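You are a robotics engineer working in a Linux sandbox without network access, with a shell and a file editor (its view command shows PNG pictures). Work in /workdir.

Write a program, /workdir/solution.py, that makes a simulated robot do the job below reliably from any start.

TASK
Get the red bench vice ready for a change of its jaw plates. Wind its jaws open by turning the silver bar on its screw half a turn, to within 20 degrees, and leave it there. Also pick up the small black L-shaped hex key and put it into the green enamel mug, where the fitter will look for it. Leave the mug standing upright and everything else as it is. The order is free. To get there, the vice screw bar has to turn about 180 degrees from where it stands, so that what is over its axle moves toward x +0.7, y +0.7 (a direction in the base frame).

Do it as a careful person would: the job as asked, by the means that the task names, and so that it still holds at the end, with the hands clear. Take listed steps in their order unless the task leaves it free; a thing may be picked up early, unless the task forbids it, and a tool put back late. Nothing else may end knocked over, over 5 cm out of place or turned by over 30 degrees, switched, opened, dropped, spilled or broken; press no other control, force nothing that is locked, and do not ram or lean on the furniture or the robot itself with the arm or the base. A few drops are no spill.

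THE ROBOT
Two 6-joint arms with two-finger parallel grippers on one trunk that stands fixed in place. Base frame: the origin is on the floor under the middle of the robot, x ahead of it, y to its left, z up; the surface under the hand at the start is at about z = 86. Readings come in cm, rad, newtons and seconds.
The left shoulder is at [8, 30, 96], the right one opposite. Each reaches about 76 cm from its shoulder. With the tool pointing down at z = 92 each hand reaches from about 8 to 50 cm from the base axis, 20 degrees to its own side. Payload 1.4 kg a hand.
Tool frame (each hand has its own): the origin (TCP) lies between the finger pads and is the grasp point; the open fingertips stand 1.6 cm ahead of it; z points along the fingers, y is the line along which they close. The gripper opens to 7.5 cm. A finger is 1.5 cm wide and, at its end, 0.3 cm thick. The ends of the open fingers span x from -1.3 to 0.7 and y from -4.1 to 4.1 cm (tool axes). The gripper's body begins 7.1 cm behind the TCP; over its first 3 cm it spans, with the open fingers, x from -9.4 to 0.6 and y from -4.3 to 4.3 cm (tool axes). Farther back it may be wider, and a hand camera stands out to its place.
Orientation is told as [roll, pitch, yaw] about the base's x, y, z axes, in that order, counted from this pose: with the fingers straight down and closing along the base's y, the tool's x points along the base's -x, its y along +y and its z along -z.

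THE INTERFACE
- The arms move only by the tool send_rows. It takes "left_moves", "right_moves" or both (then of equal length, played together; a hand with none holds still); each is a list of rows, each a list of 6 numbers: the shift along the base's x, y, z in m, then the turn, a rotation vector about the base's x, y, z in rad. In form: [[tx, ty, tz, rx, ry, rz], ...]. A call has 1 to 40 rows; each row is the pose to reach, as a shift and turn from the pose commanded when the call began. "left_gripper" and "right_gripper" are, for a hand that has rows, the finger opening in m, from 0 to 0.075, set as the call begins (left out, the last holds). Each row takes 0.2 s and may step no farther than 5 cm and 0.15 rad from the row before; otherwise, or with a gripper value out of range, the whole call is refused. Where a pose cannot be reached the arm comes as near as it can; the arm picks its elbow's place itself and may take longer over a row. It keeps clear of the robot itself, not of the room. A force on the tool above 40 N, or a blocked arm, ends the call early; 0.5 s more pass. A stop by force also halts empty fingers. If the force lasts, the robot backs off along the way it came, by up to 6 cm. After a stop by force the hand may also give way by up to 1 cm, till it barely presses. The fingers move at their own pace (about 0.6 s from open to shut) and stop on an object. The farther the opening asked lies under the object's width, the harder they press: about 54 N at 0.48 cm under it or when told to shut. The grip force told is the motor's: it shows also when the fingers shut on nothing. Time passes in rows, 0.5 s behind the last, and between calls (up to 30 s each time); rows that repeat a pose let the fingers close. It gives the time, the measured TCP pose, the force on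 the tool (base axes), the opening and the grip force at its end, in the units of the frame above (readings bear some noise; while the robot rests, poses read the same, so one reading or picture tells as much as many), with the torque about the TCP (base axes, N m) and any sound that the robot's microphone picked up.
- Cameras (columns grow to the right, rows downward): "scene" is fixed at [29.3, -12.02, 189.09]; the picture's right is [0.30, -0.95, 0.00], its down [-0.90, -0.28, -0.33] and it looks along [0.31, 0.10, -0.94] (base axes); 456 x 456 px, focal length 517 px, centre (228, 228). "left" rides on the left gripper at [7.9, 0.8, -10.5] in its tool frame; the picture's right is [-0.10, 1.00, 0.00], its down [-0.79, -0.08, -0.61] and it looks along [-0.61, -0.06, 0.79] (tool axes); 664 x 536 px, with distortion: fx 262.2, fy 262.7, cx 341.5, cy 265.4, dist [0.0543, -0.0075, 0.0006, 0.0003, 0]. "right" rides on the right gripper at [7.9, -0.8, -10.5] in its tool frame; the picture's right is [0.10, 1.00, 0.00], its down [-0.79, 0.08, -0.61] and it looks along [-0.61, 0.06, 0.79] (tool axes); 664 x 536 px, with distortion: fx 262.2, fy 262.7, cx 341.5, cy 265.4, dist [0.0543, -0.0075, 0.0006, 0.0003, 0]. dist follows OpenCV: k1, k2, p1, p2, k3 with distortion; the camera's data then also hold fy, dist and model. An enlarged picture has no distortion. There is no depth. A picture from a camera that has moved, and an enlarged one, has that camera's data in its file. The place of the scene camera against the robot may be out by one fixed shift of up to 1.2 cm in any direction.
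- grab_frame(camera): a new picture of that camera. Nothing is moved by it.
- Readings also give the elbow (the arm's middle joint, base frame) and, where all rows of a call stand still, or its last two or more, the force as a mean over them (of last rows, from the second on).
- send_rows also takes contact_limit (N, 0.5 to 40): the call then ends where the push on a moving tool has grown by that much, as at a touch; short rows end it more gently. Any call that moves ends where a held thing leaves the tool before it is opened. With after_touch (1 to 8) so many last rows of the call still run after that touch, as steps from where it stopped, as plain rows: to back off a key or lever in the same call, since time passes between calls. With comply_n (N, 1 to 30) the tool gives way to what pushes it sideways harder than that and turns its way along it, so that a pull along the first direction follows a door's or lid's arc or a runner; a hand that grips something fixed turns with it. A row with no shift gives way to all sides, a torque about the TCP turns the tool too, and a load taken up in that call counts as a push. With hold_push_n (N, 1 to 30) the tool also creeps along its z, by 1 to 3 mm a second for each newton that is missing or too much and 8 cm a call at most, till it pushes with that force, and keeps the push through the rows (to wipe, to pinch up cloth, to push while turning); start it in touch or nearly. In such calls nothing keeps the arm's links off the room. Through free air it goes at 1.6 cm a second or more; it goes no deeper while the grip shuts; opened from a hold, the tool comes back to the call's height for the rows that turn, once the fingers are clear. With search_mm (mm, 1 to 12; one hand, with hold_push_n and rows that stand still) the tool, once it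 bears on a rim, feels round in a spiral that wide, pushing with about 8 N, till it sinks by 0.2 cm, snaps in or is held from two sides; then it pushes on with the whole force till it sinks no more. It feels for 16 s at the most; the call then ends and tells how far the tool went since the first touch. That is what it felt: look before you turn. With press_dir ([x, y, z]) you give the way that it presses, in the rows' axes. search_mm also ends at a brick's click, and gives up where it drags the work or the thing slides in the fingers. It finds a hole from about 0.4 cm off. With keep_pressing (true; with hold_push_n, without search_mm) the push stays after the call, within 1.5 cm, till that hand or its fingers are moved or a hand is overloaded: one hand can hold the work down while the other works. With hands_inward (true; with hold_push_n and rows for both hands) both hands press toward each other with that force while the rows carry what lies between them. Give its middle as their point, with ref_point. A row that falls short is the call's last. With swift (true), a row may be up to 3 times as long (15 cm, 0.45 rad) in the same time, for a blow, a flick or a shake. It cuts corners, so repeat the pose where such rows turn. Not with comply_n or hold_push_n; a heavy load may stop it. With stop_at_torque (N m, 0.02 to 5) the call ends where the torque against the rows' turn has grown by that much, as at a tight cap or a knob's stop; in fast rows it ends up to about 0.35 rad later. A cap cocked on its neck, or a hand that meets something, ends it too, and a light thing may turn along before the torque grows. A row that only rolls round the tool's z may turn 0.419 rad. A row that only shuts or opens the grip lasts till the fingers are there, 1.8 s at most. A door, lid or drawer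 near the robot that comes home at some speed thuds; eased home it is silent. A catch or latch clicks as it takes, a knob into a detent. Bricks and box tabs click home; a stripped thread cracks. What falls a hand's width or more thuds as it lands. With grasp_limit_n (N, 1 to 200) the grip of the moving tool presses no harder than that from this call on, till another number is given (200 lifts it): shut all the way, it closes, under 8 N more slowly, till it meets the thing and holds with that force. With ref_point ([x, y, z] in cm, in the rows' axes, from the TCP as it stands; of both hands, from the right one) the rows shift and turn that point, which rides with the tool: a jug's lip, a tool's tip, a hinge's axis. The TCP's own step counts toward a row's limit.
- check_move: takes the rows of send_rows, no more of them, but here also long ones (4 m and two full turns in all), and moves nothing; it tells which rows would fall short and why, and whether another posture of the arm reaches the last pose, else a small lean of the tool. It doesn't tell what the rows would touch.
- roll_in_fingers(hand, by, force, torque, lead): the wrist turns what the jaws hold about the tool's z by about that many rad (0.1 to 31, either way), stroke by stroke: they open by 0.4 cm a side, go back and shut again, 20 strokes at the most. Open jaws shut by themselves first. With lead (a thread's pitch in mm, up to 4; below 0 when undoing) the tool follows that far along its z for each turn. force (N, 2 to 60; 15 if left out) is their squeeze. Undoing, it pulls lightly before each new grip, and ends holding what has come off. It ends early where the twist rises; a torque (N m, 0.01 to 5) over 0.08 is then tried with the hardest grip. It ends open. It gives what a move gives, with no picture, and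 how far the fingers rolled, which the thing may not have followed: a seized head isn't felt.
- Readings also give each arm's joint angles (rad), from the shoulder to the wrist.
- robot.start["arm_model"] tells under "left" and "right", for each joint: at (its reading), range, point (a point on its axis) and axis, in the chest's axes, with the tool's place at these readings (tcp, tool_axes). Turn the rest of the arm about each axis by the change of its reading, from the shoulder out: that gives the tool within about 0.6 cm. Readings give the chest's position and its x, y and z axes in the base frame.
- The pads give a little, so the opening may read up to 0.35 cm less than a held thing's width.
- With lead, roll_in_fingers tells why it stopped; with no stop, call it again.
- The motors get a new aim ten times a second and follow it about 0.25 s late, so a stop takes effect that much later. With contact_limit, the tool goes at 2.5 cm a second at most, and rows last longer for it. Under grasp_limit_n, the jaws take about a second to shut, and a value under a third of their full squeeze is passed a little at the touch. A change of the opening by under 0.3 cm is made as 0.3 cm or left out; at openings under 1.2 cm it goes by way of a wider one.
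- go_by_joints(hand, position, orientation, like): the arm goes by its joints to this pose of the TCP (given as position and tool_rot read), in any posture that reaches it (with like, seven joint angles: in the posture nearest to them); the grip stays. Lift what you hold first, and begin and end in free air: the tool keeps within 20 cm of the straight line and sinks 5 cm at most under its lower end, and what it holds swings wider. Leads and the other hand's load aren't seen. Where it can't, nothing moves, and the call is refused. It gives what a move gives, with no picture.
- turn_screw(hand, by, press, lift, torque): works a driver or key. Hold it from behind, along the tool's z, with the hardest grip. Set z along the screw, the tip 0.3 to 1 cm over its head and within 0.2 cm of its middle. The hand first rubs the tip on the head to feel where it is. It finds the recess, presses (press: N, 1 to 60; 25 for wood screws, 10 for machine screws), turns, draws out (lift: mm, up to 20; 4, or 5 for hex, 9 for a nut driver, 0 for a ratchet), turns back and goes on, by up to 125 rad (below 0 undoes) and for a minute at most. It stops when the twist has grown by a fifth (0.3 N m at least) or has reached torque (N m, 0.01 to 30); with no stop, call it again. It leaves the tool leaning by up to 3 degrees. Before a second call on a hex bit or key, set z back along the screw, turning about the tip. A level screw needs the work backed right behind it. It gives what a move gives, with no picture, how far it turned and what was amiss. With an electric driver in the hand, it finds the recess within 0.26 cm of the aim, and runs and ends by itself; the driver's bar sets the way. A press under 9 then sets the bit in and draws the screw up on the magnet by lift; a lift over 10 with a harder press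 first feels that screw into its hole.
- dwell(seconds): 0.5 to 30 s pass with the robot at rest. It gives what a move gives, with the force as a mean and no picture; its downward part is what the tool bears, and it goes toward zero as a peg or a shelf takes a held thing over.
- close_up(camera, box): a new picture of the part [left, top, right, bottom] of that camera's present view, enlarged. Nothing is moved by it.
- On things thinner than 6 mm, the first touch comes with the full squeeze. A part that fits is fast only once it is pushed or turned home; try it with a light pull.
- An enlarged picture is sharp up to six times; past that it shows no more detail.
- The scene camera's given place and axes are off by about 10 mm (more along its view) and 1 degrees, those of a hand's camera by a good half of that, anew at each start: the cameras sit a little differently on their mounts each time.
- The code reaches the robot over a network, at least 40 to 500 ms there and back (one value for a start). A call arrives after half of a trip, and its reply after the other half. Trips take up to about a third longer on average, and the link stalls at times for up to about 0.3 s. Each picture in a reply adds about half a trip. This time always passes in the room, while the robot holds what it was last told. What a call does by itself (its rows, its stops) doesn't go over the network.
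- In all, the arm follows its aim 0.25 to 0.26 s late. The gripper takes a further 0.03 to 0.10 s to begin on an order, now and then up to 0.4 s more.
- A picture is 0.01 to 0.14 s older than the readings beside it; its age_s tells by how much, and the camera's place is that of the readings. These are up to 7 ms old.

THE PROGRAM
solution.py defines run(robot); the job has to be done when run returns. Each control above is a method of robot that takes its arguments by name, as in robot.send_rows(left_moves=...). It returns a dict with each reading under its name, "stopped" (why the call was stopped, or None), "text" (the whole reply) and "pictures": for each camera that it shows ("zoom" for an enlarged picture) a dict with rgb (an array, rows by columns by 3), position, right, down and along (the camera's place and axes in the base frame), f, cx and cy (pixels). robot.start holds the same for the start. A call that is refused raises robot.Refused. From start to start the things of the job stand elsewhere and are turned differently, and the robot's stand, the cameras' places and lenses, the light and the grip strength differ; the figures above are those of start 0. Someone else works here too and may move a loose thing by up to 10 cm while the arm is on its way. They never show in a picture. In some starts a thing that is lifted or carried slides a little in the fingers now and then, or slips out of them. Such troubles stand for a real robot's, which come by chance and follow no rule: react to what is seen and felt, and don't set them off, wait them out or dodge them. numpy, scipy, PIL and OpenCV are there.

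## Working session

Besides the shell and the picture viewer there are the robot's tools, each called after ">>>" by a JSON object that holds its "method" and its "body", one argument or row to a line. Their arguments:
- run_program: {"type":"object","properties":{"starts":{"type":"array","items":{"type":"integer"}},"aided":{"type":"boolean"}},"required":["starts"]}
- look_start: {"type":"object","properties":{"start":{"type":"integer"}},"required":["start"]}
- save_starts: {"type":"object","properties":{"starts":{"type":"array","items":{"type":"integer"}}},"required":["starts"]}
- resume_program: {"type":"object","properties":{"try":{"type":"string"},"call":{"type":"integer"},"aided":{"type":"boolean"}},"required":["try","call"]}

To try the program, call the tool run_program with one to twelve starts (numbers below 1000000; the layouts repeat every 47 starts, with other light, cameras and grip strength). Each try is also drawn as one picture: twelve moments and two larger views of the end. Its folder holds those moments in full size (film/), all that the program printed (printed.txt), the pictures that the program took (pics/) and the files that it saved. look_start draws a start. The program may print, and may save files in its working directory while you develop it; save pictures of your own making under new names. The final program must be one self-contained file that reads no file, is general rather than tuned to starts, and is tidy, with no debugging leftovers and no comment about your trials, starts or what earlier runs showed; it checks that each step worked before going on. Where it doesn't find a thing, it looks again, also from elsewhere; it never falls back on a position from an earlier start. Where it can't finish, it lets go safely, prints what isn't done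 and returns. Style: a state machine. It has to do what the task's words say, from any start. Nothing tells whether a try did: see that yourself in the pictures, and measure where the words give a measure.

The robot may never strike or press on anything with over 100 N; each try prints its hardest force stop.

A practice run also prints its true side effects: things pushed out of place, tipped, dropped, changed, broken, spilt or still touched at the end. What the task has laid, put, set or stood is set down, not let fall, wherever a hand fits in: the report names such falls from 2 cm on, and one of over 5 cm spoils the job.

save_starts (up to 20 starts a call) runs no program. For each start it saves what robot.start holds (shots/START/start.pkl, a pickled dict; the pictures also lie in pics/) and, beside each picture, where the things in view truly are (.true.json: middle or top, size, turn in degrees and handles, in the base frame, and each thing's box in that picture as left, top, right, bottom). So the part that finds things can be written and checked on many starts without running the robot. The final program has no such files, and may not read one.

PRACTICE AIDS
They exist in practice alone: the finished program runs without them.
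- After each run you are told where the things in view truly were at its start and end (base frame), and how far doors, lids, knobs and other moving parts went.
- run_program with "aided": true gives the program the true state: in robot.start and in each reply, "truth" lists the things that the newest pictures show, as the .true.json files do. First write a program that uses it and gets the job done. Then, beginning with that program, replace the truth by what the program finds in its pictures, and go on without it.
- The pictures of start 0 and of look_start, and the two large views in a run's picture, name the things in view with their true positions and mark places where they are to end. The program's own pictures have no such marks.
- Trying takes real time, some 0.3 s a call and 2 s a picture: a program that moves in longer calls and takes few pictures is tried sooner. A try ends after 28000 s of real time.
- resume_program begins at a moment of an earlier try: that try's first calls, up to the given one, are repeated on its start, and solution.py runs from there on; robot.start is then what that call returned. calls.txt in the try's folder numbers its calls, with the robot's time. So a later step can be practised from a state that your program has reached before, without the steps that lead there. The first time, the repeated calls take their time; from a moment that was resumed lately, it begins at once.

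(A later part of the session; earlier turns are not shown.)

```bash
cd /workdir && cat src/g_shapes.py src/h_scene.py src/i_cameras.py; cat dev/mk.sh; cat dev/dbg.py
```

```text
# ------------------------------------------------------------------ what the things look like


def ring(centre, axis, radius, count=24):
    axis = unit(np.array(axis, float))
    first = unit(np.cross(axis, (0.3, 0.5, 0.81)))
    angles = np.arange(count)[:, None] * 2 * np.pi / count
    return np.array(centre) + radius * (np.cos(angles) * first + np.sin(angles) * np.cross(axis, first))


def rod(start, end, radius, count=12):
    axis = np.subtract(end, start)
    return np.vstack([ring(start, axis, radius, count), ring(end, axis, radius, count)])


def slab(profile, half_width, chamfer=0.25):
    """A solid with the (x, z) profile between y = -half_width and +half_width, its edges broken."""
    profile = np.array(profile, float)
    inner = profile + chamfer * np.sign(profile.mean(0) - profile)
    return np.array([(x, side * y, z) for side in (-1, 1)
                     for outline, y in ((profile, half_width - chamfer), (inner, half_width)) for x, z in outline])


VICE = Shape("red", [
    np.vstack([ring((x, y, z), UP, 1.4, 16) for x in (8.0, 17.7) for y in (-7.0, 7.0) for z in (-4.6, -3.9)]),
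    slab([(1.9, -2.3), (1.9, 1.8), (3.9, 7.4), (7.0, 7.4), (7.0, -1.8), (3.0, -1.8)], 3.6),
    slab([(5.1, 4.9), (5.1, 7.4), (10.1, 7.4), (10.1, 4.9)], 6.9),
    slab([(7.5, -3.5), (7.5, 7.4), (10.6, 7.4), (13.2, 2.4), (13.2, -3.5)], 3.7),
    slab([(7.5, -3.5), (7.5, 0.5), (18.9, 0.5), (18.9, -3.5)], 4.0),
])
HUB = Shape("any", [rod((-1.3, 0, 0), (1.5, 0, 0), HUB_RADIUS, 20)], weight=0.3)
BAR = Shape("any", [solid for end in bar_direction([0, np.pi]) for solid in (
    rod(end * HUB_RADIUS, end * 7.3, BAR_RADIUS),
    np.vstack([rod(end * 7.2, end * 7.8, 0.66), ring(end * BAR_HALF, end, 0.2, 6)]))], weight=0.7)

KEY_LINE = np.array([(-KEY_LONG, 0, 0), (-KEY_BEND, 0, 0), (-0.4, 0.11, 0), (-0.11, 0.4, 0), (0, KEY_BEND, 0), (0, KEY_SHORT, 0)])
KEY = Shape("dark", [rod(a, b, KEY_RADIUS, 8) for a, b in zip(KEY_LINE, KEY_LINE[1:])],
            cores=[KEY_LINE[:2], KEY_LINE[-2:]],
            gaps=np.array([[(-KEY_LONG - 0.6, 0, 0), (-KEY_LONG - 2, 0, 0)], [(0.6, 0, 0), (2, 0, 0)],
                           [(0, KEY_SHORT + 0.6, 0), (0, KEY_SHORT + 2, 0)]]))
KEY_PIECE = Shape("dark", [rod((-2, 0, 0), (2, 0, 0), KEY_RADIUS, 8)], cores=[np.array([(-2.0, 0, 0), (2.0, 0, 0)])])
DISC = Shape("any", [rod((0, 0, -DISC_HEIGHT), (0, 0, -0.1), DISC_RADIUS, 32)], [ring((0, 0, 0), UP, DISC_RADIUS - 0.1, 32)])
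DISC_TOP = Shape("any", [], [ring((0, 0, -0.04), UP, DISC_RADIUS - 0.03, 32)], weight=0.7)
MUG_BODY = Shape("green", [np.vstack([ring((0, 0, z), UP, r, 32) for z, r in ((0, 3.7), (0.6, 4.25), (7.7, 4.25))])],
                 covers=[ring((0, 0, MUG_HEIGHT), UP, MUG_OUTER + 0.4)], weight=0.6)
MUG_RIM = Shape("any", [], [ring((0, 0, MUG_HEIGHT - 0.1), UP, r, 32) for r in (MUG_INNER, MUG_OUTER)])

MUG_EAR = rod((4.4, 0, 4.4), (7.5, 0, 4.4), 2.6)

# Along a finger: z, and how far its inner and outer face stand off from the half opening.
FINGER_PROFILE = [(1.5, 0.0, 0.32), (-0.4, 0.05, 0.52), (-4.25, 0.35, 2.0), (-6.0, 0.4, 2.75)]
GRIPPER_BODY = np.array(list(product((0.8, -9.4), (-7.0, 0.0, 7.0), (-5.7, -9.0, -12.0))))


def finger_shape(opening, margin=0.0):
    return Shape("any", [np.array([(x, side * (opening / 2 + y), z + margin) for z, inner, outer in pair
                                   for y in (inner - margin, outer + margin)
                                   for x in (TIP_HALF, -TIP_HALF - FINGER_SLANT * (1.5 - z))])
                         for side in (-1, 1) for pair in zip(FINGER_PROFILE, FINGER_PROFILE[1:])])
# ------------------------------------------------------------------ finding the things from above


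def on_bench(point, height=0.0, yaw=0.0):
    return Pose(np.array([point[0], point[1], BENCH_Z + height]), turn(2, yaw))


def patches(view, mask, level, least):
    """The middles of the mask's patches that cover at least so many cm² on the level, the largest first."""
    _, _, stats, middles = cv2.connectedComponentsWithStats(mask.astype(np.uint8) * view.seen)
    areas = stats[1:, cv2.CC_STAT_AREA] * ((view.pose.p[2] - level) / view.focal[0]) ** 2
    return [view.at_level(middles[i + 1], level) for i in np.argsort(-areas) if areas[i] >= least]


def without(view, *things):
    """The view with some solids, each given with its pose, masked out."""
    view = replace(view, seen=view.seen.copy())
    for solids, pose in things:
        for solid in solids:
            view.hide(pose.apply(solid))
    return view


def bench_top(view, world, mug=True):
    """The view without the vice, the mug and what lies in front of the bench."""
    front = np.array(list(product((BENCH_EDGE, -70), (-70, 70), (-BAR_HEIGHT,))))
    things = [([front] + [solid + 0.8 * np.sign(solid - solid.mean(0)) for solid in VICE.solids], world.vice)]
    if mug and world.mug is not None:
        things.append(([rod((0, 0, 0), (0, 0, MUG_HEIGHT), MUG_OUTER + 0.3, 24)], on_bench(world.mug)))
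    return without(view, *things)


def best_of(fits, least):
    return max((fit for fit in fits if fit.score > least), key=lambda fit: fit.score, default=None)


def find_vice(view):
    red = cv2.morphologyEx((redness(view.rgb) > 0.5).astype(np.uint8), cv2.MORPH_CLOSE, np.ones((13, 13)))
    fits = []
    for middle in patches(view, red, BENCH_Z + BAR_HEIGHT, 60)[:3]:
        poses = [on_bench(middle - 10 * turn(2, yaw)[:, 0], BAR_HEIGHT, yaw) for yaw in rad(np.arange(0, 360, 6))]
        fits += scan(view, [VICE, BAR, HUB], poses, 14, 3.5, 6, 4)
    return best_of(fits, 0.42)


def leaf_green(rgb):
    """The mug's green, which is yellower than that of the bench's frame."""
    return (greenness(rgb) > 0.5) & (rgb[..., 0] + 4 > rgb[..., 2])


def find_mug(view):
    fits = []
    for middle in patches(view, leaf_green(view.rgb), BENCH_Z + MUG_HEIGHT / 2, 0.6)[:4]:
        fits += scan(view, [MUG_BODY, MUG_RIM], [on_bench(middle)], 7, 4, 8, 3)
    return best_of([fit for fit in fits if fit.quality[1] > 0.55], 0.3)


def find_handle(view, mug):
    """The direction of the green that stands out from the mug's body, if there is any."""
    view = without(view, ([rod((0, 0, 0), (0, 0, MUG_HEIGHT), MUG_OUTER + 0.35, 24)], on_bench(mug)))
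    spots = view.at_level(np.argwhere(leaf_green(view.rgb) & (view.seen > 0))[:, ::-1], BENCH_Z + 5) - mug
    spots = spots[np.linalg.norm(spots[:, :2], axis=1) < MUG_HANDLE + 1.5]
    if len(spots) * ((view.pose.p[2] - BENCH_Z) / view.focal[0]) ** 2 < 0.4:
        return None
    return np.arctan2(*np.median(spots, 0)[1::-1])


def bench_colour(view, world):
    spots = world.vice.apply(np.stack(grid(np.arange(9, 45), np.arange(-45, 12), [-BAR_HEIGHT]), -1))
    pixels = view.project(spots)
    x, y = np.round(pixels[view.shows(pixels)]).astype(int).T
    return np.median(view.rgb[y, x], 0)


def find_disc(view, world):
    middle = world.vice.p + 20 * world.vice.R[:, 0]
    return best_of(scan(view, [DISC], [on_bench(middle, DISC_HEIGHT)], 4, 4, 42, 3), 0.5)


def find_clutter(view, world):
    """Boxes round the other things on the bench: light or red patches with bare bench about them."""
    if world.disc is not None:
        view = without(view, ([rod((0, 0, -DISC_HEIGHT), (0, 0, 0), DISC_RADIUS + 0.6)], on_bench(world.disc, DISC_HEIGHT)))
    if world.handle is not None:
        view = without(view, ([MUG_EAR], on_bench(world.mug, 0, world.handle)))
    bench = bench_colour(view, world)
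    tint = np.log(cv2.blur(view.rgb, (3, 3)) + 12) - np.log(bench + 12)
    bare = (np.ptp(tint, axis=-1) < 0.13) & (tint.mean(-1) < 0.3)
    light = ((view.rgb.mean(-1) > 1.45 * bench.mean()) | (redness(view.rgb) > 0.3)).astype(np.uint8) * view.seen
    light = cv2.morphologyEx(cv2.morphologyEx(light, cv2.MORPH_OPEN, np.ones((2, 2))), cv2.MORPH_CLOSE, np.ones((9, 9)))
    count, labels = cv2.connectedComponents(light)
    boxes = []
    for patch in (labels == i for i in range(1, count)):
        away = ndimage.distance_transform_edt(~patch)
        spots = view.at_level(np.argwhere(patch)[:, ::-1], BENCH_Z)
        middle, size, angle = cv2.minAreaRect(spots[:, :2].astype(np.float32))
        about = bare[(away > 4) & (away < 14) & (view.seen > 0)]
        depth = world.vice.local(on_bench(middle).p)[0] - BENCH_EDGE
        if 0.9 < min(size) and max(size) < 40 and depth > 3 and about.sum() > 0.85 * len(about):
            height = 1.8 if redness(view.rgb[patch]).mean() > 0.3 else 6.0      # cloth is red and low
            boxes.append((on_bench(middle, 0, rad(angle)), np.r_[np.maximum(np.array(size) / 2, 1.8), height]))
    return boxes


def at_rest(world, key):
    """The key as it comes to rest at its place: on the bench, on the disc, or on both."""
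    face = 1.0 if key.R[2, 2] > 0 else -1.0
    outline = np.vstack([np.linspace(a, b, 2 + int(np.linalg.norm(b - a) / 0.3)) for a, b in zip(KEY_LINE, KEY_LINE[1:])])
    floor = np.full(len(outline), BENCH_Z + KEY_RADIUS)
    if world.disc is not None:
        floor += DISC_HEIGHT * (np.linalg.norm((key.apply(outline) - world.disc)[:, :2], axis=1) < DISC_RADIUS)
    rows = np.c_[np.ones(len(outline)), outline[:, :2]]
    z, rise_x, rise_y = linprog(rows.mean(0), -rows, -floor, bounds=[(None, None), (-0.5, 0.5), (-0.5, 0.5)]).x
    pitch = -np.arcsin(rise_x)
    roll = np.arcsin(rise_y / np.cos(pitch))
    return Pose(np.r_[key.p[:2], z], turn(2, key.yaw) @ turn(1, pitch) @ turn(0, roll if face > 0 else np.pi - roll))


def find_key(view, world, middle, reach):
    """Looks for the key lying on the bench or the disc, within reach of the middle."""
    if world.disc is not None:
        top = view.mask(ring(world.disc, UP, DISC_RADIUS - 0.25))
        body = view.mask(rod(world.disc, world.disc - DISC_HEIGHT * UP, DISC_RADIUS + 0.15, 24))
        view = replace(view, seen=view.seen & (top | ~body))
    yaw, roll = grid(rad(np.arange(0, 360, 5)), rad([0, -25, 180, 205]))
    poses = [Pose(on_bench(middle, KEY_RADIUS).p - R @ KEY_MIDDLE, R) for R in turn(2, yaw) @ turn(0, roll)]
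    fits = scan(view, [KEY], poses, 6, 8, reach, 16)
    for keep in (8, 4, 2):
        fits = [fit for fit in fits if world.vice.local(fit.pose.apply(KEY_POINTS[[3, -1]]))[:, 0].min() > BENCH_EDGE - 1]
        fits = [scan(view, [KEY], [standing(view, fit.pose, at_rest(world, fit.pose))], 6, 12, 0.6, 1)[0]
                for fit in sorted(fits, key=lambda fit: -fit.score)[:keep]]
    return best_of(fits, 0.0)


def find_held_key(view, held, afield):
    """The key in the frame of the tool that holds it, if it shows; afield, it may have slid far or rolled over."""
    pinch, fits = pinch_of(held), []
    spread = np.r_[1.2, 0.08, 0.6, rad([20, 24, 2])] if afield else np.r_[0.6, 0.08, 0.3, rad([15, 18, 2])]
    for roll in rad([0, 60, -60, 120, -120, 180] if afield else [0]):
        start = pinch @ Pose(np.zeros(3), turn(0, roll)) @ pinch.inverse() @ held
        middle = start.apply(KEY_POINTS).mean(0)
        fit = locate(view, [KEY], Prior(start, pinch, spread), middle, 8, 8, 2.6 if afield else 0.4, 400)
        if fit.quality[0] > 0.55 + 0.1 * afield and fit.share[0] > 0.5:
            fits.append(replace(fit, score=fit.score - 0.1 * (roll != 0)))
    return best_of(fits, 0.0)


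def key_in_mug(view, mug):
    """How clearly a straight dark rod shows through the mug's mouth, away from the dark edge of its floor."""
    mouth, wall, floor = (view.mask(ring(mug + z * UP, UP, MUG_INNER - inset))
                          for z, inset in ((MUG_HEIGHT, 0.2), (0.7, 0.1), (0.7, 0.7)))
    view = replace(view, seen=view.seen & mouth & (floor | ~wall))
    middle = view.at_level(view.project(mug + MUG_HEIGHT * UP), BENCH_Z + 4)
    poses = [Pose(middle, turn(2, yaw)) for yaw in rad(np.arange(0, 180, 6))]
    return scan(view, [KEY_PIECE], poses, 3, 10, 3.5)[0].score


def find_bar(view, vice, expected):
    """The bar's angle, within a quarter turn of the one expected."""
    middle = vice.p
    poses = [vice @ Pose(np.zeros(3), turn(0, -angle)) for angle in expected + rad(np.arange(-88, 90, 4))]
    starts = search(view.aimed(middle, 13, 6), [BAR, HUB], poses, 3, 4)
    fine = view.aimed(middle, 13, 10)
    spread = np.r_[0.3, 0.3, 0.3, rad([8, 1, 1])]
    fit = best_of([refine(fine, [BAR, HUB], Prior(start, start, spread), start) for start in starts], 0.25)
    if fit is None:
        raise Trouble("the bar does not show")
    return -spin_of(vice.R.T @ fit.pose.R @ turn(0, expected))[0] + expected


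# ------------------------------------------------------------------ the cameras


@dataclass
class Target:
    """Something by which a hand finds its place: its shapes in the frame of its pose, and points that span it."""
    name: str
    shapes: list
    pose: Pose
    points: np.ndarray
    screen: World = None        # what may stand in the line of sight
    least_rise: float = -1.0    # how steeply, at the least, the camera has to look down on it
    least_share: float = 0.75   # how much of it, at the least, has to be in view
    play: float = 1e-3          # how far its later shapes may lie off their place by the first


def key_target(world):
    shapes, points = [KEY], world.key.apply(KEY_POINTS)
    if world.disc is not None and np.linalg.norm(points - world.disc, axis=1).min() < 8:
        shapes.append(DISC_TOP.placed(world.key.inverse() @ Pose(world.disc, np.eye(3))))
        points = np.vstack([points, ring(world.disc, UP, DISC_RADIUS, 6)])
    return Target("key", shapes, world.key, points, replace(world, clutter=[], other_arm=None), 0.12, play=0.3)


def giver_target(giver, held):
    fingers = replace(finger_shape(giver.opening), covers=[GRIPPER_BODY])
    points = np.vstack([held.apply(KEY_POINTS), [(0, 0, -4), (-5, 0, -4)]])
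    return Target("other hand", [fingers, KEY.placed(held)], giver.pose, giver.pose.apply(points))


def mug_target(world):
    points = np.vstack([ring(world.mug + z * UP, UP, MUG_OUTER + 0.5, count) for z, count in ((MUG_HEIGHT, 12), (2, 4))])
    return Target("mug", [MUG_RIM, MUG_BODY], Pose(world.mug, np.eye(3)), points)


def vice_target(world):
    points = np.vstack([ring((0, 0, 0), (1, 0, 0), 6.0, 10), [(0, 0, 0), (5, -7, 7), (5, 7, 7), (7, -8, -4), (7, 8, -4)]])
    return Target("vice", [VICE, HUB], world.vice, world.vice.apply(points))


def bar_target(world, angle):
    bar = BAR.placed(Pose(np.zeros(3), turn(0, -angle)))
    return replace(vice_target(world), name="vice with its bar", shapes=[VICE, HUB, bar], least_share=0.55)


def without_gripper(view, opening):
    """A view in a tool's frame, with that tool masked out."""
    return without(view, (finger_shape(opening, 0.12).solids + [GRIPPER_BODY], ORIGIN))


class Cameras:
    """Pictures as views, with the robot masked out and the cameras' places corrected."""

    def __init__(self, robot, arms):
        self.robot, self.arms = robot, arms
        self.scene = View.of(robot.start["pictures"]["scene"])
        self.scene_shift = np.zeros(3)
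        self.mounts = {}
        for hand, arm in arms.items():
            view = View.of(robot.start["pictures"][hand])
            self.mounts[hand] = replace(view, pose=arm.read.inverse() @ view.pose)

    def from_above(self, point=None, half=None):
        """The scene camera's whole picture, or an enlarged one of what lies within half cm of the point."""
        if point is None:
            view = View.of(self.robot.grab_frame(camera="scene")["pictures"]["scene"])
        else:
            point, size = point - self.scene_shift, self.scene.size
            half = int(np.clip(half * self.scene.focal[0] / self.scene.pose.local(point)[2], size.min() / 12, size.min() / 2))
            middle = np.clip(self.scene.project(point), half, size - half).astype(int)
            box = [*(middle - half).tolist(), *(middle + half).tolist()]
            view = View.of(self.robot.close_up(camera="scene", box=box)["pictures"]["zoom"])
        view.pose = view.pose.shifted(self.scene_shift)
        for arm in self.arms.values():
            for centre, radius in zip(*arm_balls(arm.hand, arm.q, arm.opening)):
                view.hide(ring(centre, centre - view.pose.p, radius + 1.5, 10))
        return view

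    def in_tool(self, hand, opening):
        """A hand's camera in the tool's frame, with the gripper masked out."""
        return without_gripper(self.mounts[hand], opening)

    def picture(self, arm):
        arm.note(self.robot.dwell(seconds=0.5))
        return np.asarray(self.robot.grab_frame(camera=arm.hand)["pictures"][arm.hand]["rgb"], np.float32)

    def from_hand(self, arm):
        rgb, view = self.picture(arm), self.in_tool(arm.hand, arm.opening)
        return replace(view, rgb=rgb, pose=arm.pose @ view.pose)

    def shows(self, arm, points):
        """The share of the points that the hand's camera has in view."""
        view = self.in_tool(arm.hand, arm.opening)
        return view.shows(view.project(arm.pose.local(points))).mean()

    def calibrate(self, arm):
        """Finds where the camera sits from the open fingers in its picture; False if they show poorly."""
        view = without(replace(self.mounts[arm.hand], rgb=self.picture(arm)), ([GRIPPER_BODY], ORIGIN))
        prior = Prior(ORIGIN, view.pose, np.r_[0.35, 0.35, 0.8, rad([0.5, 0.5, 0.5])])
        fit = locate(view, [finger_shape(arm.opening)], prior, -UP, 7.5, 11, 1.5, 30)
        if fit.quality[0] > 0.65:
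            self.mounts[arm.hand].pose = fit.pose.inverse() @ view.pose
        return fit.quality[0] > 0.65


#!/bin/sh
cd /workdir; if [ "$1" = final ]; then cat src/[a-y]_*.py > solution.py; else cat src/[a-y]_*.py dev/dbg.py $1 > solution.py; fi; python3 -c "import solution" && wc -l solution.py; rm -rf __pycache__
# ---- development hooks (not part of the final program)
import pickle,time
np.set_printoptions(precision=2,suppress=True,linewidth=200)
MV=[]
G=dict(n=0,truth={},job=None,t=0)
def L(*a): open('log.txt','a').write(' '.join(str(x) for x in a)+'\n')
class Spy:
    def __init__(s,r):
        s.r=r;s.start=r.start;s.Refused=r.Refused;s.see(r.start);s.calls=0
    def see(s,rep):
        for t in rep.get('truth') or []:G['truth'][t['name']]=t
        G['t']=rep.get('t',G['t']);G['reply']=rep
    def __getattr__(s,n):
        def f(**k):
            rep=getattr(s.r,n)(**k);s.see(rep);s.calls+=1
            if n=='send_rows':
                MV.append((s.calls,k,{x:rep[x] for x in rep if x.startswith(('left','right'))},rep['stopped']));pickle.dump(MV,open('mv.pkl','wb'))
                h='left' if 'left_moves' in k else 'right';a=G['job'].arms[h]
                open('moves.txt','a').write('%d t%.0f %s rows %d last %s pos %s F %s w %.2f %s\n'%(s.calls,rep['t'],h[0],len(k[h+'_moves']),np.array(k[h+'_moves'][-1][:3])*100,np.array(rep[h+'_position']),np.array(rep[h+'_force']),rep[h+'_grip_width'],rep['stopped'] or ''))
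            return rep
        return f
def save(view,shapes,pose,tag,before=None):
    G['n']+=1
    im=np.ascontiguousarray(np.clip(view.rgb[...,::-1]*np.where(view.seen>0,1,.7)[...,None],0,255).astype('u1'))
    for p,col in((before,(255,0,255)),(pose,(0,255,255))):
        if p is not None:
            for s in shapes:
                for x,y in view.project(p.apply(s.edges(view,p,6)[0])): cv2.circle(im,(int(round(x)),int(round(y))),1 if p is pose else 0,col,-1)
    for c,t in(((0,0,0),3),((0,255,255),1)):cv2.putText(im,'%d %s'%(G['n'],tag),(3,18),0,.6,c,t)
    cv2.imwrite('o%03d.jpg'%G['n'],im);return G['n']
def plain(x):
    if isinstance(x,(Pose,View,Prior,Shape,World)):return (type(x).__name__,{k:(v.astype('u1') if k=='rgb' else plain(v)) for k,v in vars(x).items()})
    if isinstance(x,(list,tuple)):return [plain(v) for v in x]
    return x
_locate=locate
def locate(view,shapes,prior,*a):
    f=_locate(view,shapes,prior,*a);n=save(view,shapes,f.pose,'%s %s'%(f.quality,f.share),prior.pose);o=prior.offset(f.pose)
    pickle.dump(plain([view,shapes,prior,*a]),open('o%03d.pkl'%n,'wb'))
    L('   fit',n,sys._getframe(1).f_code.co_name,'q',f.quality,'sh',f.share,'s %.2f'%f.score,'d',o[:3],np.degrees(o[3:]).round(1),'prior %.1f'%prior.spread[0]);return f
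import sys
_fk=find_key
def find_key(view,world,middle,reach):
    f=_fk(view,world,middle,reach);n=save(view,[KEY],f and f.pose,'key %.2f'%(f.score if f else 0));pickle.dump(plain([view,world,middle,reach]),open('o%03d.pkl'%n,'wb'))
    L('   findkey',n,reach,f and '%.2f %s yaw %.0f'%(f.score,f.pose.p,np.degrees(f.pose.yaw)));return f
_km=key_in_mug
def key_in_mug(view,mug):
    s=_km(view,mug);L('   inmug',save(view,[MUG_RIM],on_bench(mug),'mug %.2f'%s),'%.2f'%s,mug);return s
_fb=find_bar
def find_bar(view,vice,e):
    a=_fb(view,vice,e);L('   bar',save(view,[BAR],vice@Pose(np.zeros(3),turn(0,-a)),'bar'),'exp %.0f got %.1f'%(np.degrees(e),np.degrees(a)),'true',G['truth'].get('vice screw bar',{}).get('now'));return a
_step=Job.step
def step(self,state):
    G['job']=self;L(state.name,'t%.0f'%G['t'],'call',self.robot.calls);t=time.process_time();r=_step(self,state)
    g=self.plan
    if state.name=='APPROACH_KEY' and isinstance(g,Drag):L('   drag',g.hand,g.path.p[0],g.path.p[-1]-g.path.p[0],'cost %.1f'%g.cost)
    elif state.name in('APPROACH_KEY','OFFER_KEY') and g:L('   grasp',g.hand,'at',g.held.local(pinch_of(g.held).p).round(1),'leg in tool',pinch_of(g.held).R[:,0],'y.z %.2f'%g.tool.R[2,1],'open %.1f bite %.2f cost %.1f'%(g.opening,g.bite,g.cost))
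    if self.arm and state.name!='SURVEY':L('   arm',self.arm.hand[0],'shift',self.arm.shift,'twist',np.degrees(spin_of(self.arm.twist)).round(1),'scene',self.cameras.scene_shift,'w %.2f'%self.arm.opening,'cpu %.0f'%(time.process_time()-t))
    pickle.dump(plain(self.world),open('world%03d.pkl'%self.robot.calls,'wb'))
    return r
Job.step=step
_pl=Job.placing
def pl(self):
    p=_pl(self);L('   placing',p and 'lift %.1f cost %.1f'%(p.lift,p.cost));return p
Job.placing=pl
_print=print
def print(*a):_print(*a);L('!!',*a)
def run(robot): Job(Spy(robot)).run()
```

```bash
cd /workdir && cat src/f_vision.py; cat dev/sub.py; ls runs/025_start95 | head -20; cat runs/025_start95/log.txt | tail -80
```

```text
# ------------------------------------------------------------------ fitting outlines to pictures

DIRECTIONS = 24


@dataclass
class View:
    """A picture, its camera (axes: right, down, along) and where it shows the room rather than the robot."""
    rgb: np.ndarray
    pose: Pose
    focal: np.ndarray
    centre: np.ndarray
    seen: np.ndarray
    distortion: tuple = (0.0, 0.0)

    @classmethod
    def of(cls, picture):
        axes = np.stack([picture[name] for name in ("right", "down", "along")], -1).astype(float)
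        rgb = np.asarray(picture["rgb"], np.float32)
        return cls(rgb, Pose(np.array(picture["position"], float), Rotation.from_matrix(axes).as_matrix()),
                   np.array([picture["f"], picture.get("fy", picture["f"])], float),
                   np.array([picture["cx"], picture["cy"]], float) - 0.5,
                   np.ones(rgb.shape[:2], np.uint8), tuple(picture.get("dist", (0.0, 0.0))[:2]))

    @property
    def size(self):
        return np.array(self.seen.shape[::-1])

    def project(self, points):
        local = self.pose.local(points)
        xy = local[..., :2] / np.maximum(local[..., 2:], 0.5)
        r2 = np.minimum((xy ** 2).sum(-1, keepdims=True), 4)
        return xy * (1 + self.distortion[0] * r2 + self.distortion[1] * r2 ** 2) * self.focal + self.centre

    def ray(self, pixels):
        xy = (pixels - self.centre) / self.focal
        return np.concatenate([xy, np.ones_like(xy[..., :1])], -1) @ self.pose.R.T

    def at_level(self, pixels, z):
        ray = self.ray(np.asarray(pixels, float))
        return self.pose.p + ray * (z - self.pose.p[2]) / ray[..., 2:]

    def shows(self, pixels):
        x, y = np.moveaxis(np.clip(np.round(pixels), -1, self.size).astype(int) + 1, -1, 0)
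        return np.pad(self.seen, 1)[y, x] > 0

    def mask(self, points):
        """The pixels within the convex hull of the points."""
        hull = cv2.convexHull(np.clip(self.project(points), -5000, 5000).astype(np.int32))
        return cv2.fillConvexPoly(np.zeros_like(self.seen), hull, 1) > 0

    def hide(self, points):
        self.seen[self.mask(points)] = 0

    def aimed(self, point, half, density, level=False):
        """The part within half cm of the point, at density px/cm, as seen straight at it or straight down."""
        along = -UP if level else unit(point - self.pose.p)
        right = unit(np.cross(self.pose.R[:, 1], along))
        pose = Pose(self.pose.p, np.stack([right, np.cross(along, right), along], -1))
        local, side = pose.local(point), int(2 * half * density)
        view = View(None, pose, np.full(2, density * local[2]), side / 2 - density * local[:2], None)
        pixels = np.stack(np.meshgrid(np.arange(side), np.arange(side)), -1)
        source = self.project(pose.p + 50 * view.ray(pixels)).astype(np.float32)
        shrink = np.linalg.norm(source[side // 2, side // 2 + 1] - source[side // 2, side // 2])
        rgb = cv2.GaussianBlur(self.rgb, (0, 0), 0.4 * shrink) if shrink > 1.3 else self.rgb
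        view.rgb = cv2.remap(rgb, source, None, cv2.INTER_LINEAR, borderMode=cv2.BORDER_REPLICATE)
        view.seen = cv2.remap(self.seen, source, None, cv2.INTER_NEAREST)
        return view


def redness(rgb):
    return np.clip(((rgb[..., 0] - rgb[..., 1:].max(-1)) / (rgb[..., 0] + 12) - 0.2) / 0.35, 0, 1)


def greenness(rgb):
    return np.clip(((rgb[..., 1] - rgb[..., ::2].max(-1)) / (rgb[..., 1] + 12) - 0.04) / 0.25, 0, 1)


def gradients(view, cue, blur):
    """Gradients (x + iy, by channel) that point out of a thing with this cue, in units of a faint edge."""
    if cue == "any":
        image, faint = np.log(view.rgb + 12), 0.14
    elif cue == "dark":
        image, faint = np.log(view.rgb.mean(-1) + 12), 0.1
    else:
        image, faint = -(redness if cue == "red" else greenness)(view.rgb), 0.2
    image = cv2.GaussianBlur(image, (0, 0), blur).reshape(*view.seen.shape, -1)
    dy, dx = np.gradient(image, axis=(0, 1))
    return ((dx + 1j * dy) * (2.5 * np.hypot(blur, 0.8) / faint) * view.seen[..., None]).astype(np.complex64)


def agreement(gradient, normal, cue):
    """How well gradients fit an edge with the given normal (x + iy): near 1 for a clear edge, 0 by chance."""
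    along = gradient * np.conj(normal)
    power = (np.abs(gradient) ** 2).mean(-1)
    twice = (along ** 2).real.mean(-1) / (power + 1)
    signed = {"any": 0.0, "dark": 0.3}.get(cue, 0.5)
    return (1 - signed) * twice + signed * along.real.mean(-1) / np.sqrt(power + 1)


@dataclass
class Shape:
    """What shows of a thing: the outline of some convex solids, and some closed curves."""
    cue: str
    solids: list
    curves: list = ()
    covers: list = ()       # solids that only hide a part of the outline
    cores: list = ()        # the axes of thin dark rods, as pairs of points
    gaps: list = ()         # where those rods must not go on
    weight: float = 1.0

    @property
    def first_part(self):
        return [*self.solids, *self.curves][0]

    def placed(self, pose):
        return replace(self, **{name: [pose.apply(points) for points in getattr(self, name)]
                                for name in ("solids", "curves", "covers", "cores", "gaps")})

    def edges(self, view, pose, spacing):
        """Points on the edges, in the thing's frame, and the outward normals there in the picture."""
        covered = np.zeros(view.seen.shape, np.uint8)
        loops = []
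        for solid in [*self.solids, *self.covers]:
            pixels = view.project(pose.apply(solid))
            hull = cv2.convexHull(pixels.astype(np.float32), returnPoints=False)[:, 0]
            cv2.fillConvexPoly(covered, (np.clip(pixels[hull], -2000, 2000) * 8).astype(np.int32), 1, shift=3)
            loops.append((solid[hull], pixels[hull], True))
        loops[len(self.solids):] = [(curve, view.project(pose.apply(curve)), False) for curve in self.curves]
        points, normals = [], []
        for corners, pixels, outline in loops:
            step = (np.roll(pixels, -1, 0) - pixels) @ (1, 1j)
            reached = np.r_[0, np.cumsum(np.abs(step))]
            marks = np.arange(spacing / 2, min(reached[-1], 600 * spacing), spacing)
            i = np.searchsorted(reached, marks) - 1
            part = ((marks - reached[i]) / np.abs(step[i]))[:, None]
            point, normal = corners[i] * (1 - part) + np.roll(corners, -1, 0)[i] * part, -1j * step[i] / np.abs(step[i])
            outside = view.project(pose.apply(point)) + 1.8 * np.stack([normal.real, normal.imag], -1)
            keep = ~(replace(view, seen=covered).shows(outside) & outline)
            points.append(point[keep])
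            normals.append(normal[keep])
        return np.vstack(points), np.concatenate(normals)


@dataclass
class Fit:
    pose: Pose
    quality: np.ndarray     # for each shape: how clearly the edges in view show
    share: np.ndarray       # for each shape: how much of it is in view
    score: float


def search(view, shapes, poses, reach, count, play=0):
    """Shifts each of the poses by up to reach px across the view; returns the best few distinct results.

    The later shapes may lie up to play px off their place by the first.
    """
    normals = np.exp(2j * np.pi * np.arange(DIRECTIONS) / DIRECTIONS)
    margin, window, maps = reach + 30, 2 * reach + 1, {}
    for cue in {shape.cue for shape in shapes}:
        gradient = gradients(view, cue, 0.9)
        maps[cue] = [np.pad(agreement(gradient, n, cue).astype(np.float32), 2 * margin) for n in normals]
    found = []
    for pose in poses:
        total = np.zeros((window, window), np.float32)
        for shape in shapes:
            points, normal = shape.edges(view, pose, 4.0)
            pixels = np.clip(np.round(view.project(pose.apply(points))), -margin, view.size + margin - 1).astype(int)
            part = np.zeros_like(total)
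            for (x, y), i in zip(pixels + 2 * margin - reach, np.round(np.angle(normal) / (2 * np.pi) * DIRECTIONS)):
                part += maps[shape.cue][int(i)][y:y + window, x:x + window]
            if play and shape is not shapes[0]:
                part = cv2.dilate(part, np.ones((2 * play + 1, 2 * play + 1)))
            total += part * shape.weight / max(len(points), 1)
        middle = pose.apply(points).mean(0) if len(points) else pose.p
        for _ in range(3):
            _, value, _, (x, y) = cv2.minMaxLoc(total)
            shift = view.pose.R[:, :2] @ (np.array([x, y]) - reach) * view.pose.local(middle)[2] / view.focal[0]
            found.append((value, pose.shifted(shift), view.project(pose.apply(shapes[0].first_part[[0, -1]]) + shift)))
            cv2.circle(total, (x, y), 4, -1.0, -1)
    best = []
    for value, pose, marks in sorted(found, key=lambda item: -item[0]):
        if len(best) < count and all(np.abs(marks - other).max() > 3 for _, other in best):
            best.append((pose, marks))
    return [pose for pose, _ in best]


@dataclass
class Prior:
    """An expected pose, and how far the thing may be shifted along and turned about the axes of a frame."""
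    pose: Pose
    frame: Pose
    spread: np.ndarray
    play: float = 1e-3      # how far its later shapes may be shifted along the frame's x and y, against the first

    def offset(self, pose):
        R = pose.R @ self.pose.R.T
        shift = pose.p + R @ (self.frame.p - self.pose.p) - self.frame.p
        return np.r_[shift @ self.frame.R, spin_of(R) @ self.frame.R]

    def moved(self, offset, loose=False):
        R, shift = spin(self.frame.R @ offset[3:6]), offset[:3] + (np.r_[offset[6:], 0] if loose else 0)
        return Pose(self.frame.p + self.frame.R @ shift + R @ (self.pose.p - self.frame.p), R @ self.pose.R)

    def samples(self, count):
        draws = np.random.default_rng(0).uniform(-1.6, 1.6, (count, 6)) * self.spread
        return [self.pose] + [self.moved(draw) for draw in draws]


def edge_profiles(view, gradient, shape, pose, offsets):
    """The shape's edge points that are in view, their normals, and the gradients along those normals."""
    points, normal = shape.edges(view, pose, 3.0)
    pixels = view.project(pose.apply(points))
    shown = view.shows(pixels)
    points, normal = points[shown], normal[shown, None]
    at = (pixels[shown] @ (1, 1j))[:, None] + normal * offsets
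    profile = np.stack([ndimage.map_coordinates(channel, [at.imag, at.real], order=1)
                        for channel in np.moveaxis(gradient, -1, 0)], -1)
    return points, normal, profile, shown.mean() if len(shown) else 0.0


def thinness(view, core, hidden):
    """How clearly a thin rod stands out from like-coloured ground on both its sides, up to 1."""
    points = np.linspace(*core, 24)
    across = unit(np.cross(core[1] - core[0], points - view.pose.p))
    pixels = view.project(points + across * np.r_[-0.48, 0.48, np.linspace(-0.27, 0.27, 7)][:, None, None])
    rgb = ndimage.uniform_filter1d(cv2.remap(view.rgb, pixels.astype(np.float32), None, cv2.INTER_LINEAR), 4, axis=1)
    light = np.log(rgb.mean(-1) + 12)
    contrast = np.maximum(light[:2].min(0) - light[2:].min(0), light[2:].max(0) - light[:2].max(0))
    unlike = np.ptp(np.log((rgb[0] + 12) / (rgb[1] + 12)), axis=-1)
    clear = np.clip((contrast - 0.06) / 0.22, -0.3, 1) - np.clip(3 * unlike - 0.6, 0, 1)
    return np.where(view.shows(pixels).all(0), clear, hidden).mean()


def refine(view, shapes, prior, pose):
    """Draws the shapes' edges onto the nearest edges in the view."""
    gradient = {cue: gradients(view, cue, 0.8) for cue in {shape.cue for shape in shapes}}
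    offset, spread = np.r_[prior.offset(pose), 0, 0], np.r_[prior.spread, prior.play, prior.play]
    for reach in (5, 4, 3, 2.5, 2, 1.5, 1.5):
        offsets = np.arange(-reach - 1, reach + 1.1, 0.5)
        A, b = np.diag(spread ** -2.0), -offset / spread ** 2
        for shape in shapes:
            poses = [prior.moved(offset + 1e-4 * row, shape is not shapes[0]) for row in np.eye(9, 8)]
            points, normal, profile, _ = edge_profiles(view, gradient[shape.cue], shape, poses[-1], offsets)
            if len(points) == 0:
                continue
            slope = (profile * np.conj(normal[..., None])).real
            slope = np.linalg.norm(slope, axis=-1) if shape.cue == "any" else slope[..., 0]
            clear = np.maximum(agreement(profile, normal[..., None], shape.cue), 0)
            peak = (slope[:, 1:-1] >= slope[:, :-2]) & (slope[:, 1:-1] > slope[:, 2:])
            merit = (clear * np.abs(slope) ** 0.3 * np.exp(-(offsets / reach) ** 2))[:, 1:-1] * peak
            rows, i = np.arange(len(points)), merit.argmax(1) + 1
            before, top, after = slope[rows, i - 1], slope[rows, i], slope[rows, i + 1]
            miss = offsets[i] + np.clip(0.25 * (after - before) / np.maximum(2 * top - before - after, 1e-6), -0.3, 0.3)
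            weight = clear[rows, i] * peak[rows, i - 1] / (1 + (2 * miss / reach) ** 2) * shape.weight * 25 / max(len(points), 40)
            pixels = np.array([view.project(p.apply(points)) @ (1, 1j) for p in poses])
            J = ((pixels[:-1] - pixels[-1]) * np.conj(normal[:, 0])).real / 1e-4
            A += (J * weight) @ J.T
            b += J @ (weight * miss)
        offset = offset + np.linalg.solve(A, b)
    quality, share = np.zeros((2, len(shapes)))
    for i, shape in enumerate(shapes):
        pose = prior.moved(offset, i > 0)
        _, normal, profile, share[i] = edge_profiles(view, gradient[shape.cue], shape, pose, np.array([-3, 3, -0.8, 0, 0.8]))
        if share[i]:
            slope = np.linalg.norm((profile * np.conj(normal[..., None])).real, axis=-1) + 1e-3
            sharp = np.clip(1.4 * (1 - slope[:, :2].min(1) / slope[:, 2:].max(1)), 0, 1)
            quality[i] = (agreement(profile[:, 2:], normal[..., None], shape.cue).max(1) * sharp).mean()
        if shape.cores:
            quality[i] = (quality[i] + np.mean([thinness(view, pose.apply(core), 0.4) for core in shape.cores])) / 2
            quality[i] -= 0.4 * max([thinness(view, pose.apply(gap), 0.0) - 0.3 for gap in shape.gaps] + [0.0])
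    score = np.average(quality * np.sqrt(share), weights=[shape.weight for shape in shapes])
    return Fit(prior.moved(offset), quality, share, score - 0.006 * np.sum((offset / spread) ** 2))


def locate(view, shapes, prior, middle, half, density, reach, guesses=120):
    """Finds the shapes, which lie within half cm of the middle, up to reach cm from where they are expected."""
    along, poses = unit(middle - view.pose.p), []
    for pose in prior.samples(guesses):
        shift = pose.p + pose.R @ prior.pose.local(middle) - middle
        poses.append(pose.shifted(along * (shift @ along) - shift))
    coarse = view.aimed(middle, half + reach, density)
    starts = search(coarse, shapes, poses, int(reach * density), 10, int(1.3 * prior.play * density))
    fine = view.aimed(middle, half + reach, 1.8 * density)
    return max((refine(fine, shapes, prior, start) for start in starts), key=lambda fit: fit.score)


def standing(view, pose, like):
    """The pose moved along the line of sight to the height of another, and tilted like it."""
    p = view.pose.p + (pose.p - view.pose.p) * (like.p[2] - view.pose.p[2]) / (pose.p[2] - view.pose.p[2])
    return Pose(p, turn(2, pose.yaw - like.yaw) @ like.R)


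def scan(view, shapes, poses, half, density, reach, count=6):
    """Finds shapes that stand like one of the poses, up to reach cm from it, the best fit first."""
    middle = np.mean([pose.apply(shapes[0].first_part).mean(0) for pose in poses], 0)
    starts = search(view.aimed(middle, half + reach, density, True), shapes, poses, int(reach * density), count)
    fits = []
    for start in starts:
        fine = view.aimed(start.p, 2 * half, 1.5 * density, True)
        fit = refine(fine, shapes, Prior(start, Pose(start.p, np.eye(3)), np.r_[2, 2, 1.5, rad([1, 1, 10])]), start)
        fits.append(replace(fit, pose=standing(view, fit.pose, start)))
    return sorted(fits, key=lambda fit: -fit.score)


def sub(path, old, new, count=1):
    path='/workdir/src/'+path
    s=open(path).read()
    assert s.count(old)>=1,(path,old)
    open(path,'w').write(s.replace(old,new,count))
calls.txt
film.png
log.txt
moves.txt
mv.pkl
o001.jpg
o001.pkl
o002.jpg
o002.pkl
o003.jpg
o004.jpg
o004.pkl
o005.jpg
o005.pkl
o006.jpg
o006.pkl
o007.jpg
o007.pkl
o008.jpg
o009.jpg
   inmug 30 0.34 [52.54 27.35 86.  ]
   findkey 31 5 0.37 [70.02  8.63 86.27] yaw 18
   findkey 32 15 0.83 [69.18 15.09 86.27] yaw 96
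   findkey 33 2 0.82 [68.82 15.22 86.27] yaw 96
APPROACH_KEY t145 call 108
   fit 34 sight q [0.88 0.89] sh [1. 1.] s 0.88 d [-0.08 -0.33 -0.02] [-0.  -0.3 -1.1] prior 0.5
   fit 35 adjust_key q [0.89] sh [1.] s 0.89 d [ 0.03  0.06 -0.  ] [ 0.4  0.  -0.6] prior 0.3
   grasp left at [-0.   2.8 -0. ] leg in tool [ 0.71 -0.   -0.71] y.z 0.00 open 2.2 bite 0.30 cost 3.3
   arm l shift [ 0.    0.   -1.03] twist [ 3.2  4.5 -2.4] scene [ 1.44 -0.46  0.  ] w 2.21 cpu 1
GRASP_KEY t159 call 112
   fit 36 sight q [0.89 0.87] sh [1.   0.71] s 0.82 d [-0.04  0.05  0.1 ] [-0.1 -0.3  0. ] prior 0.4
   fit 37 sight q [0.89 0.8 ] sh [1.   0.65] s 0.78 d [ 0.14  0.23 -0.09] [-0.1 -0.   0.8] prior 0.4
!! GRASP_KEY: the key is not in the fingers
   arm l shift [-0.1  -0.28 -1.01] twist [ 3.5  4.8 -3.2] scene [ 1.44 -0.46  0.  ] w 0.00 cpu 1
RECOVER t172 call 124
   arm l shift [-0.1  -0.28 -1.01] twist [ 3.5  4.8 -3.2] scene [ 1.44 -0.46  0.  ] w 0.00 cpu 0
SURVEY t174 call 125
   inmug 38 0.35 [52.24 27.57 86.  ]
   findkey 39 5 0.38 [69.55  8.38 86.27] yaw 15
   findkey 40 15 0.73 [68.71 15.56 86.27] yaw 92
   findkey 41 2 0.82 [68.73 15.67 86.27] yaw 92
APPROACH_KEY t178 call 133
   fit 42 sight q [0.89 0.88] sh [1. 1.] s 0.88 d [-0.21 -0.03  0.1 ] [ 0.1  0.4 -0.8] prior 0.5
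   fit 43 adjust_key q [0.91] sh [1.] s 0.91 d [ 0.03  0.06 -0.  ] [ 0.3 -0.1 -0.2] prior 0.3
   grasp left at [ 0.   2.7 -0. ] leg in tool [ 0.79  0.   -0.61] y.z 0.00 open 2.2 bite 0.30 cost 3.3
   arm l shift [ 0.    0.   -1.11] twist [ 3.4  4.4 -2.4] scene [ 1.34 -0.21  0.  ] w 2.21 cpu 1
GRASP_KEY t191 call 137
   fit 44 sight q [0.87 0.89] sh [1.   0.89] s 0.85 d [0.21 0.34 0.09] [0.3 0.1 0.2] prior 0.5
   fit 45 sight q [0.87 0.85] sh [1.   0.68] s 0.80 d [-0.05  0.02  0.04] [0.1 0.1 0.2] prior 0.4
!! GRASP_KEY: the key is not in the fingers
   arm l shift [-0.15 -0.36 -0.97] twist [ 3.   4.2 -2.9] scene [ 1.34 -0.21  0.  ] w 0.00 cpu 1
RECOVER t203 call 148
   arm l shift [-0.15 -0.36 -0.97] twist [ 3.   4.2 -2.9] scene [ 1.34 -0.21  0.  ] w 0.00 cpu 0
SURVEY t205 call 149
   inmug 46 0.37 [52.13 27.84 86.  ]
   findkey 47 5 0.39 [69.45  8.44 86.27] yaw 13
   findkey 48 15 0.65 [68.52 16.   86.27] yaw 95
   findkey 49 2 0.82 [68.7  15.94 86.27] yaw 92
APPROACH_KEY t209 call 157
   fit 50 sight q [0.9  0.87] sh [1. 1.] s 0.88 d [-0.11 -0.26  0.15] [-0.4  0.1 -0.8] prior 0.6
   fit 51 adjust_key q [0.89] sh [1.] s 0.89 d [ 0.04  0.08 -0.  ] [ 0.3 -0.1 -0.3] prior 0.3
   grasp left at [ 0.   2.8 -0. ] leg in tool [ 0.71  0.   -0.71] y.z 0.00 open 2.2 bite 0.30 cost 3.3
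   arm l shift [ 0.    0.   -1.12] twist [ 3.4  4.1 -2. ] scene [ 1.39 -0.11  0.  ] w 2.21 cpu 1
GRASP_KEY t222 call 161
   fit 52 sight q [0.89 0.88] sh [1.   0.72] s 0.83 d [ 0.03 -0.04  0.07] [-0.1 -0.2 -0.1] prior 0.4
   fit 53 sight q [0.89 0.81] sh [1.   0.66] s 0.79 d [ 0.02 -0.04 -0.1 ] [-0.2 -0.2  0. ] prior 0.4
   fit 54 sight q [0.89 0.7 ] sh [0.97 0.62] s 0.73 d [ 0.35  0.01 -0.01] [0.3 0.7 0.5] prior 0.4
   fit 55 find_held_key q [0.82] sh [0.7] s 0.68 d [-0.28 -0.01 -0.11] [0.2 4.5 0.6] prior 0.6
   arm l shift [-0.41  0.07 -1.07] twist [ 3.3  3.8 -2.4] scene [ 1.39 -0.11  0.  ] w 0.42 cpu 2
CARRY_KEY t241 call 178
   placing lift 0.4 cost 0.4
   fit 56 sight q [0.79 0.87] sh [1.   0.95] s 0.80 d [-1.11  0.04 -0.85] [ 0.8 -1.3  0.9] prior 1.0
   fit 57 find_held_key q [0.81] sh [0.72] s 0.69 d [-0.19  0.05 -0.08] [0.  2.8 0.5] prior 0.6
   arm l shift [ 0.    0.   -0.24] twist [ 2.6  5.  -3.3] scene [ 0.68 -0.14  0.  ] w 0.42 cpu 1
INSERT_KEY t249 call 184
   placing lift 0.4 cost 0.4
   fit 58 sight q [0.75 0.91] sh [1.   0.56] s 0.72 d [-0.2   0.28  0.05] [-0.2 -1.2 -0.4] prior 0.6
   fit 59 find_held_key q [0.8] sh [0.75] s 0.69 d [-0.11  0.26 -0.11] [0.1 2.3 0.7] prior 0.6
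   arm l shift [ 0.2  -0.27 -0.3 ] twist [ 2.7  6.3 -3. ] scene [ 0.68 -0.14  0.  ] w 1.62 cpu 1
SURVEY t263 call 194
   inmug 60 0.77 [51.45 27.93 86.  ]
WATCH_BAR t268 call 198
   fit 61 sight q [0.53 0.59] sh [0.67 1.  ] s 0.44 d [ 1.4  -0.72 -0.17] [ 4.   2.3 -3.3] prior 1.0
   bar 62 exp 0 got 1.5 true None
   arm r shift [0.   0.   0.05] twist [-4.  -2.3  3.3] scene [ 2.12 -0.79  0.  ] w 0.00 cpu 1
PUSH_BAR t277 call 201
   arm r shift [0.   0.   0.05] twist [-4.  -2.3  3.3] scene [ 2.12 -0.79  0.  ] w 0.00 cpu 0
WATCH_BAR t290 call 208
   fit 63 sight q [0.72 0.51] sh [0.95 1.  ] s 0.62 d [-0.18 -1.1   0.47] [0.9 0.2 2.2] prior 0.6
   bar 64 exp 78 got 80.5 true None
   arm r shift [ 0.    0.   -0.43] twist [-4.9 -2.4  1.1] scene [ 1.9  -1.87  0.  ] w 0.00 cpu 1
PUSH_BAR t295 call 211
   arm r shift [ 0.    0.   -0.43] twist [-4.9 -2.4  1.1] scene [ 1.9  -1.87  0.  ] w 0.00 cpu 0
WATCH_BAR t316 call 222
   fit 65 sight q [0.63 0.49] sh [0.87 1.  ] s 0.56 d [-0.75  0.15  0.02] [-1.9  0.6  0.3] prior 1.0
   bar 66 exp 183 got 184.6 true None
   arm r shift [ 0.    0.   -0.44] twist [-3.  -3.1  0.7] scene [ 1.15 -1.72  0.  ] w 0.00 cpu 1
FINISH t320 call 225
!! Done: the key is in the mug and the bar has turned 183 degrees.
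   arm r shift [ 0.    0.   -0.44] twist [-3.  -3.1  0.7] scene [ 1.15 -1.72  0.  ] w 0.00 cpu 0
```

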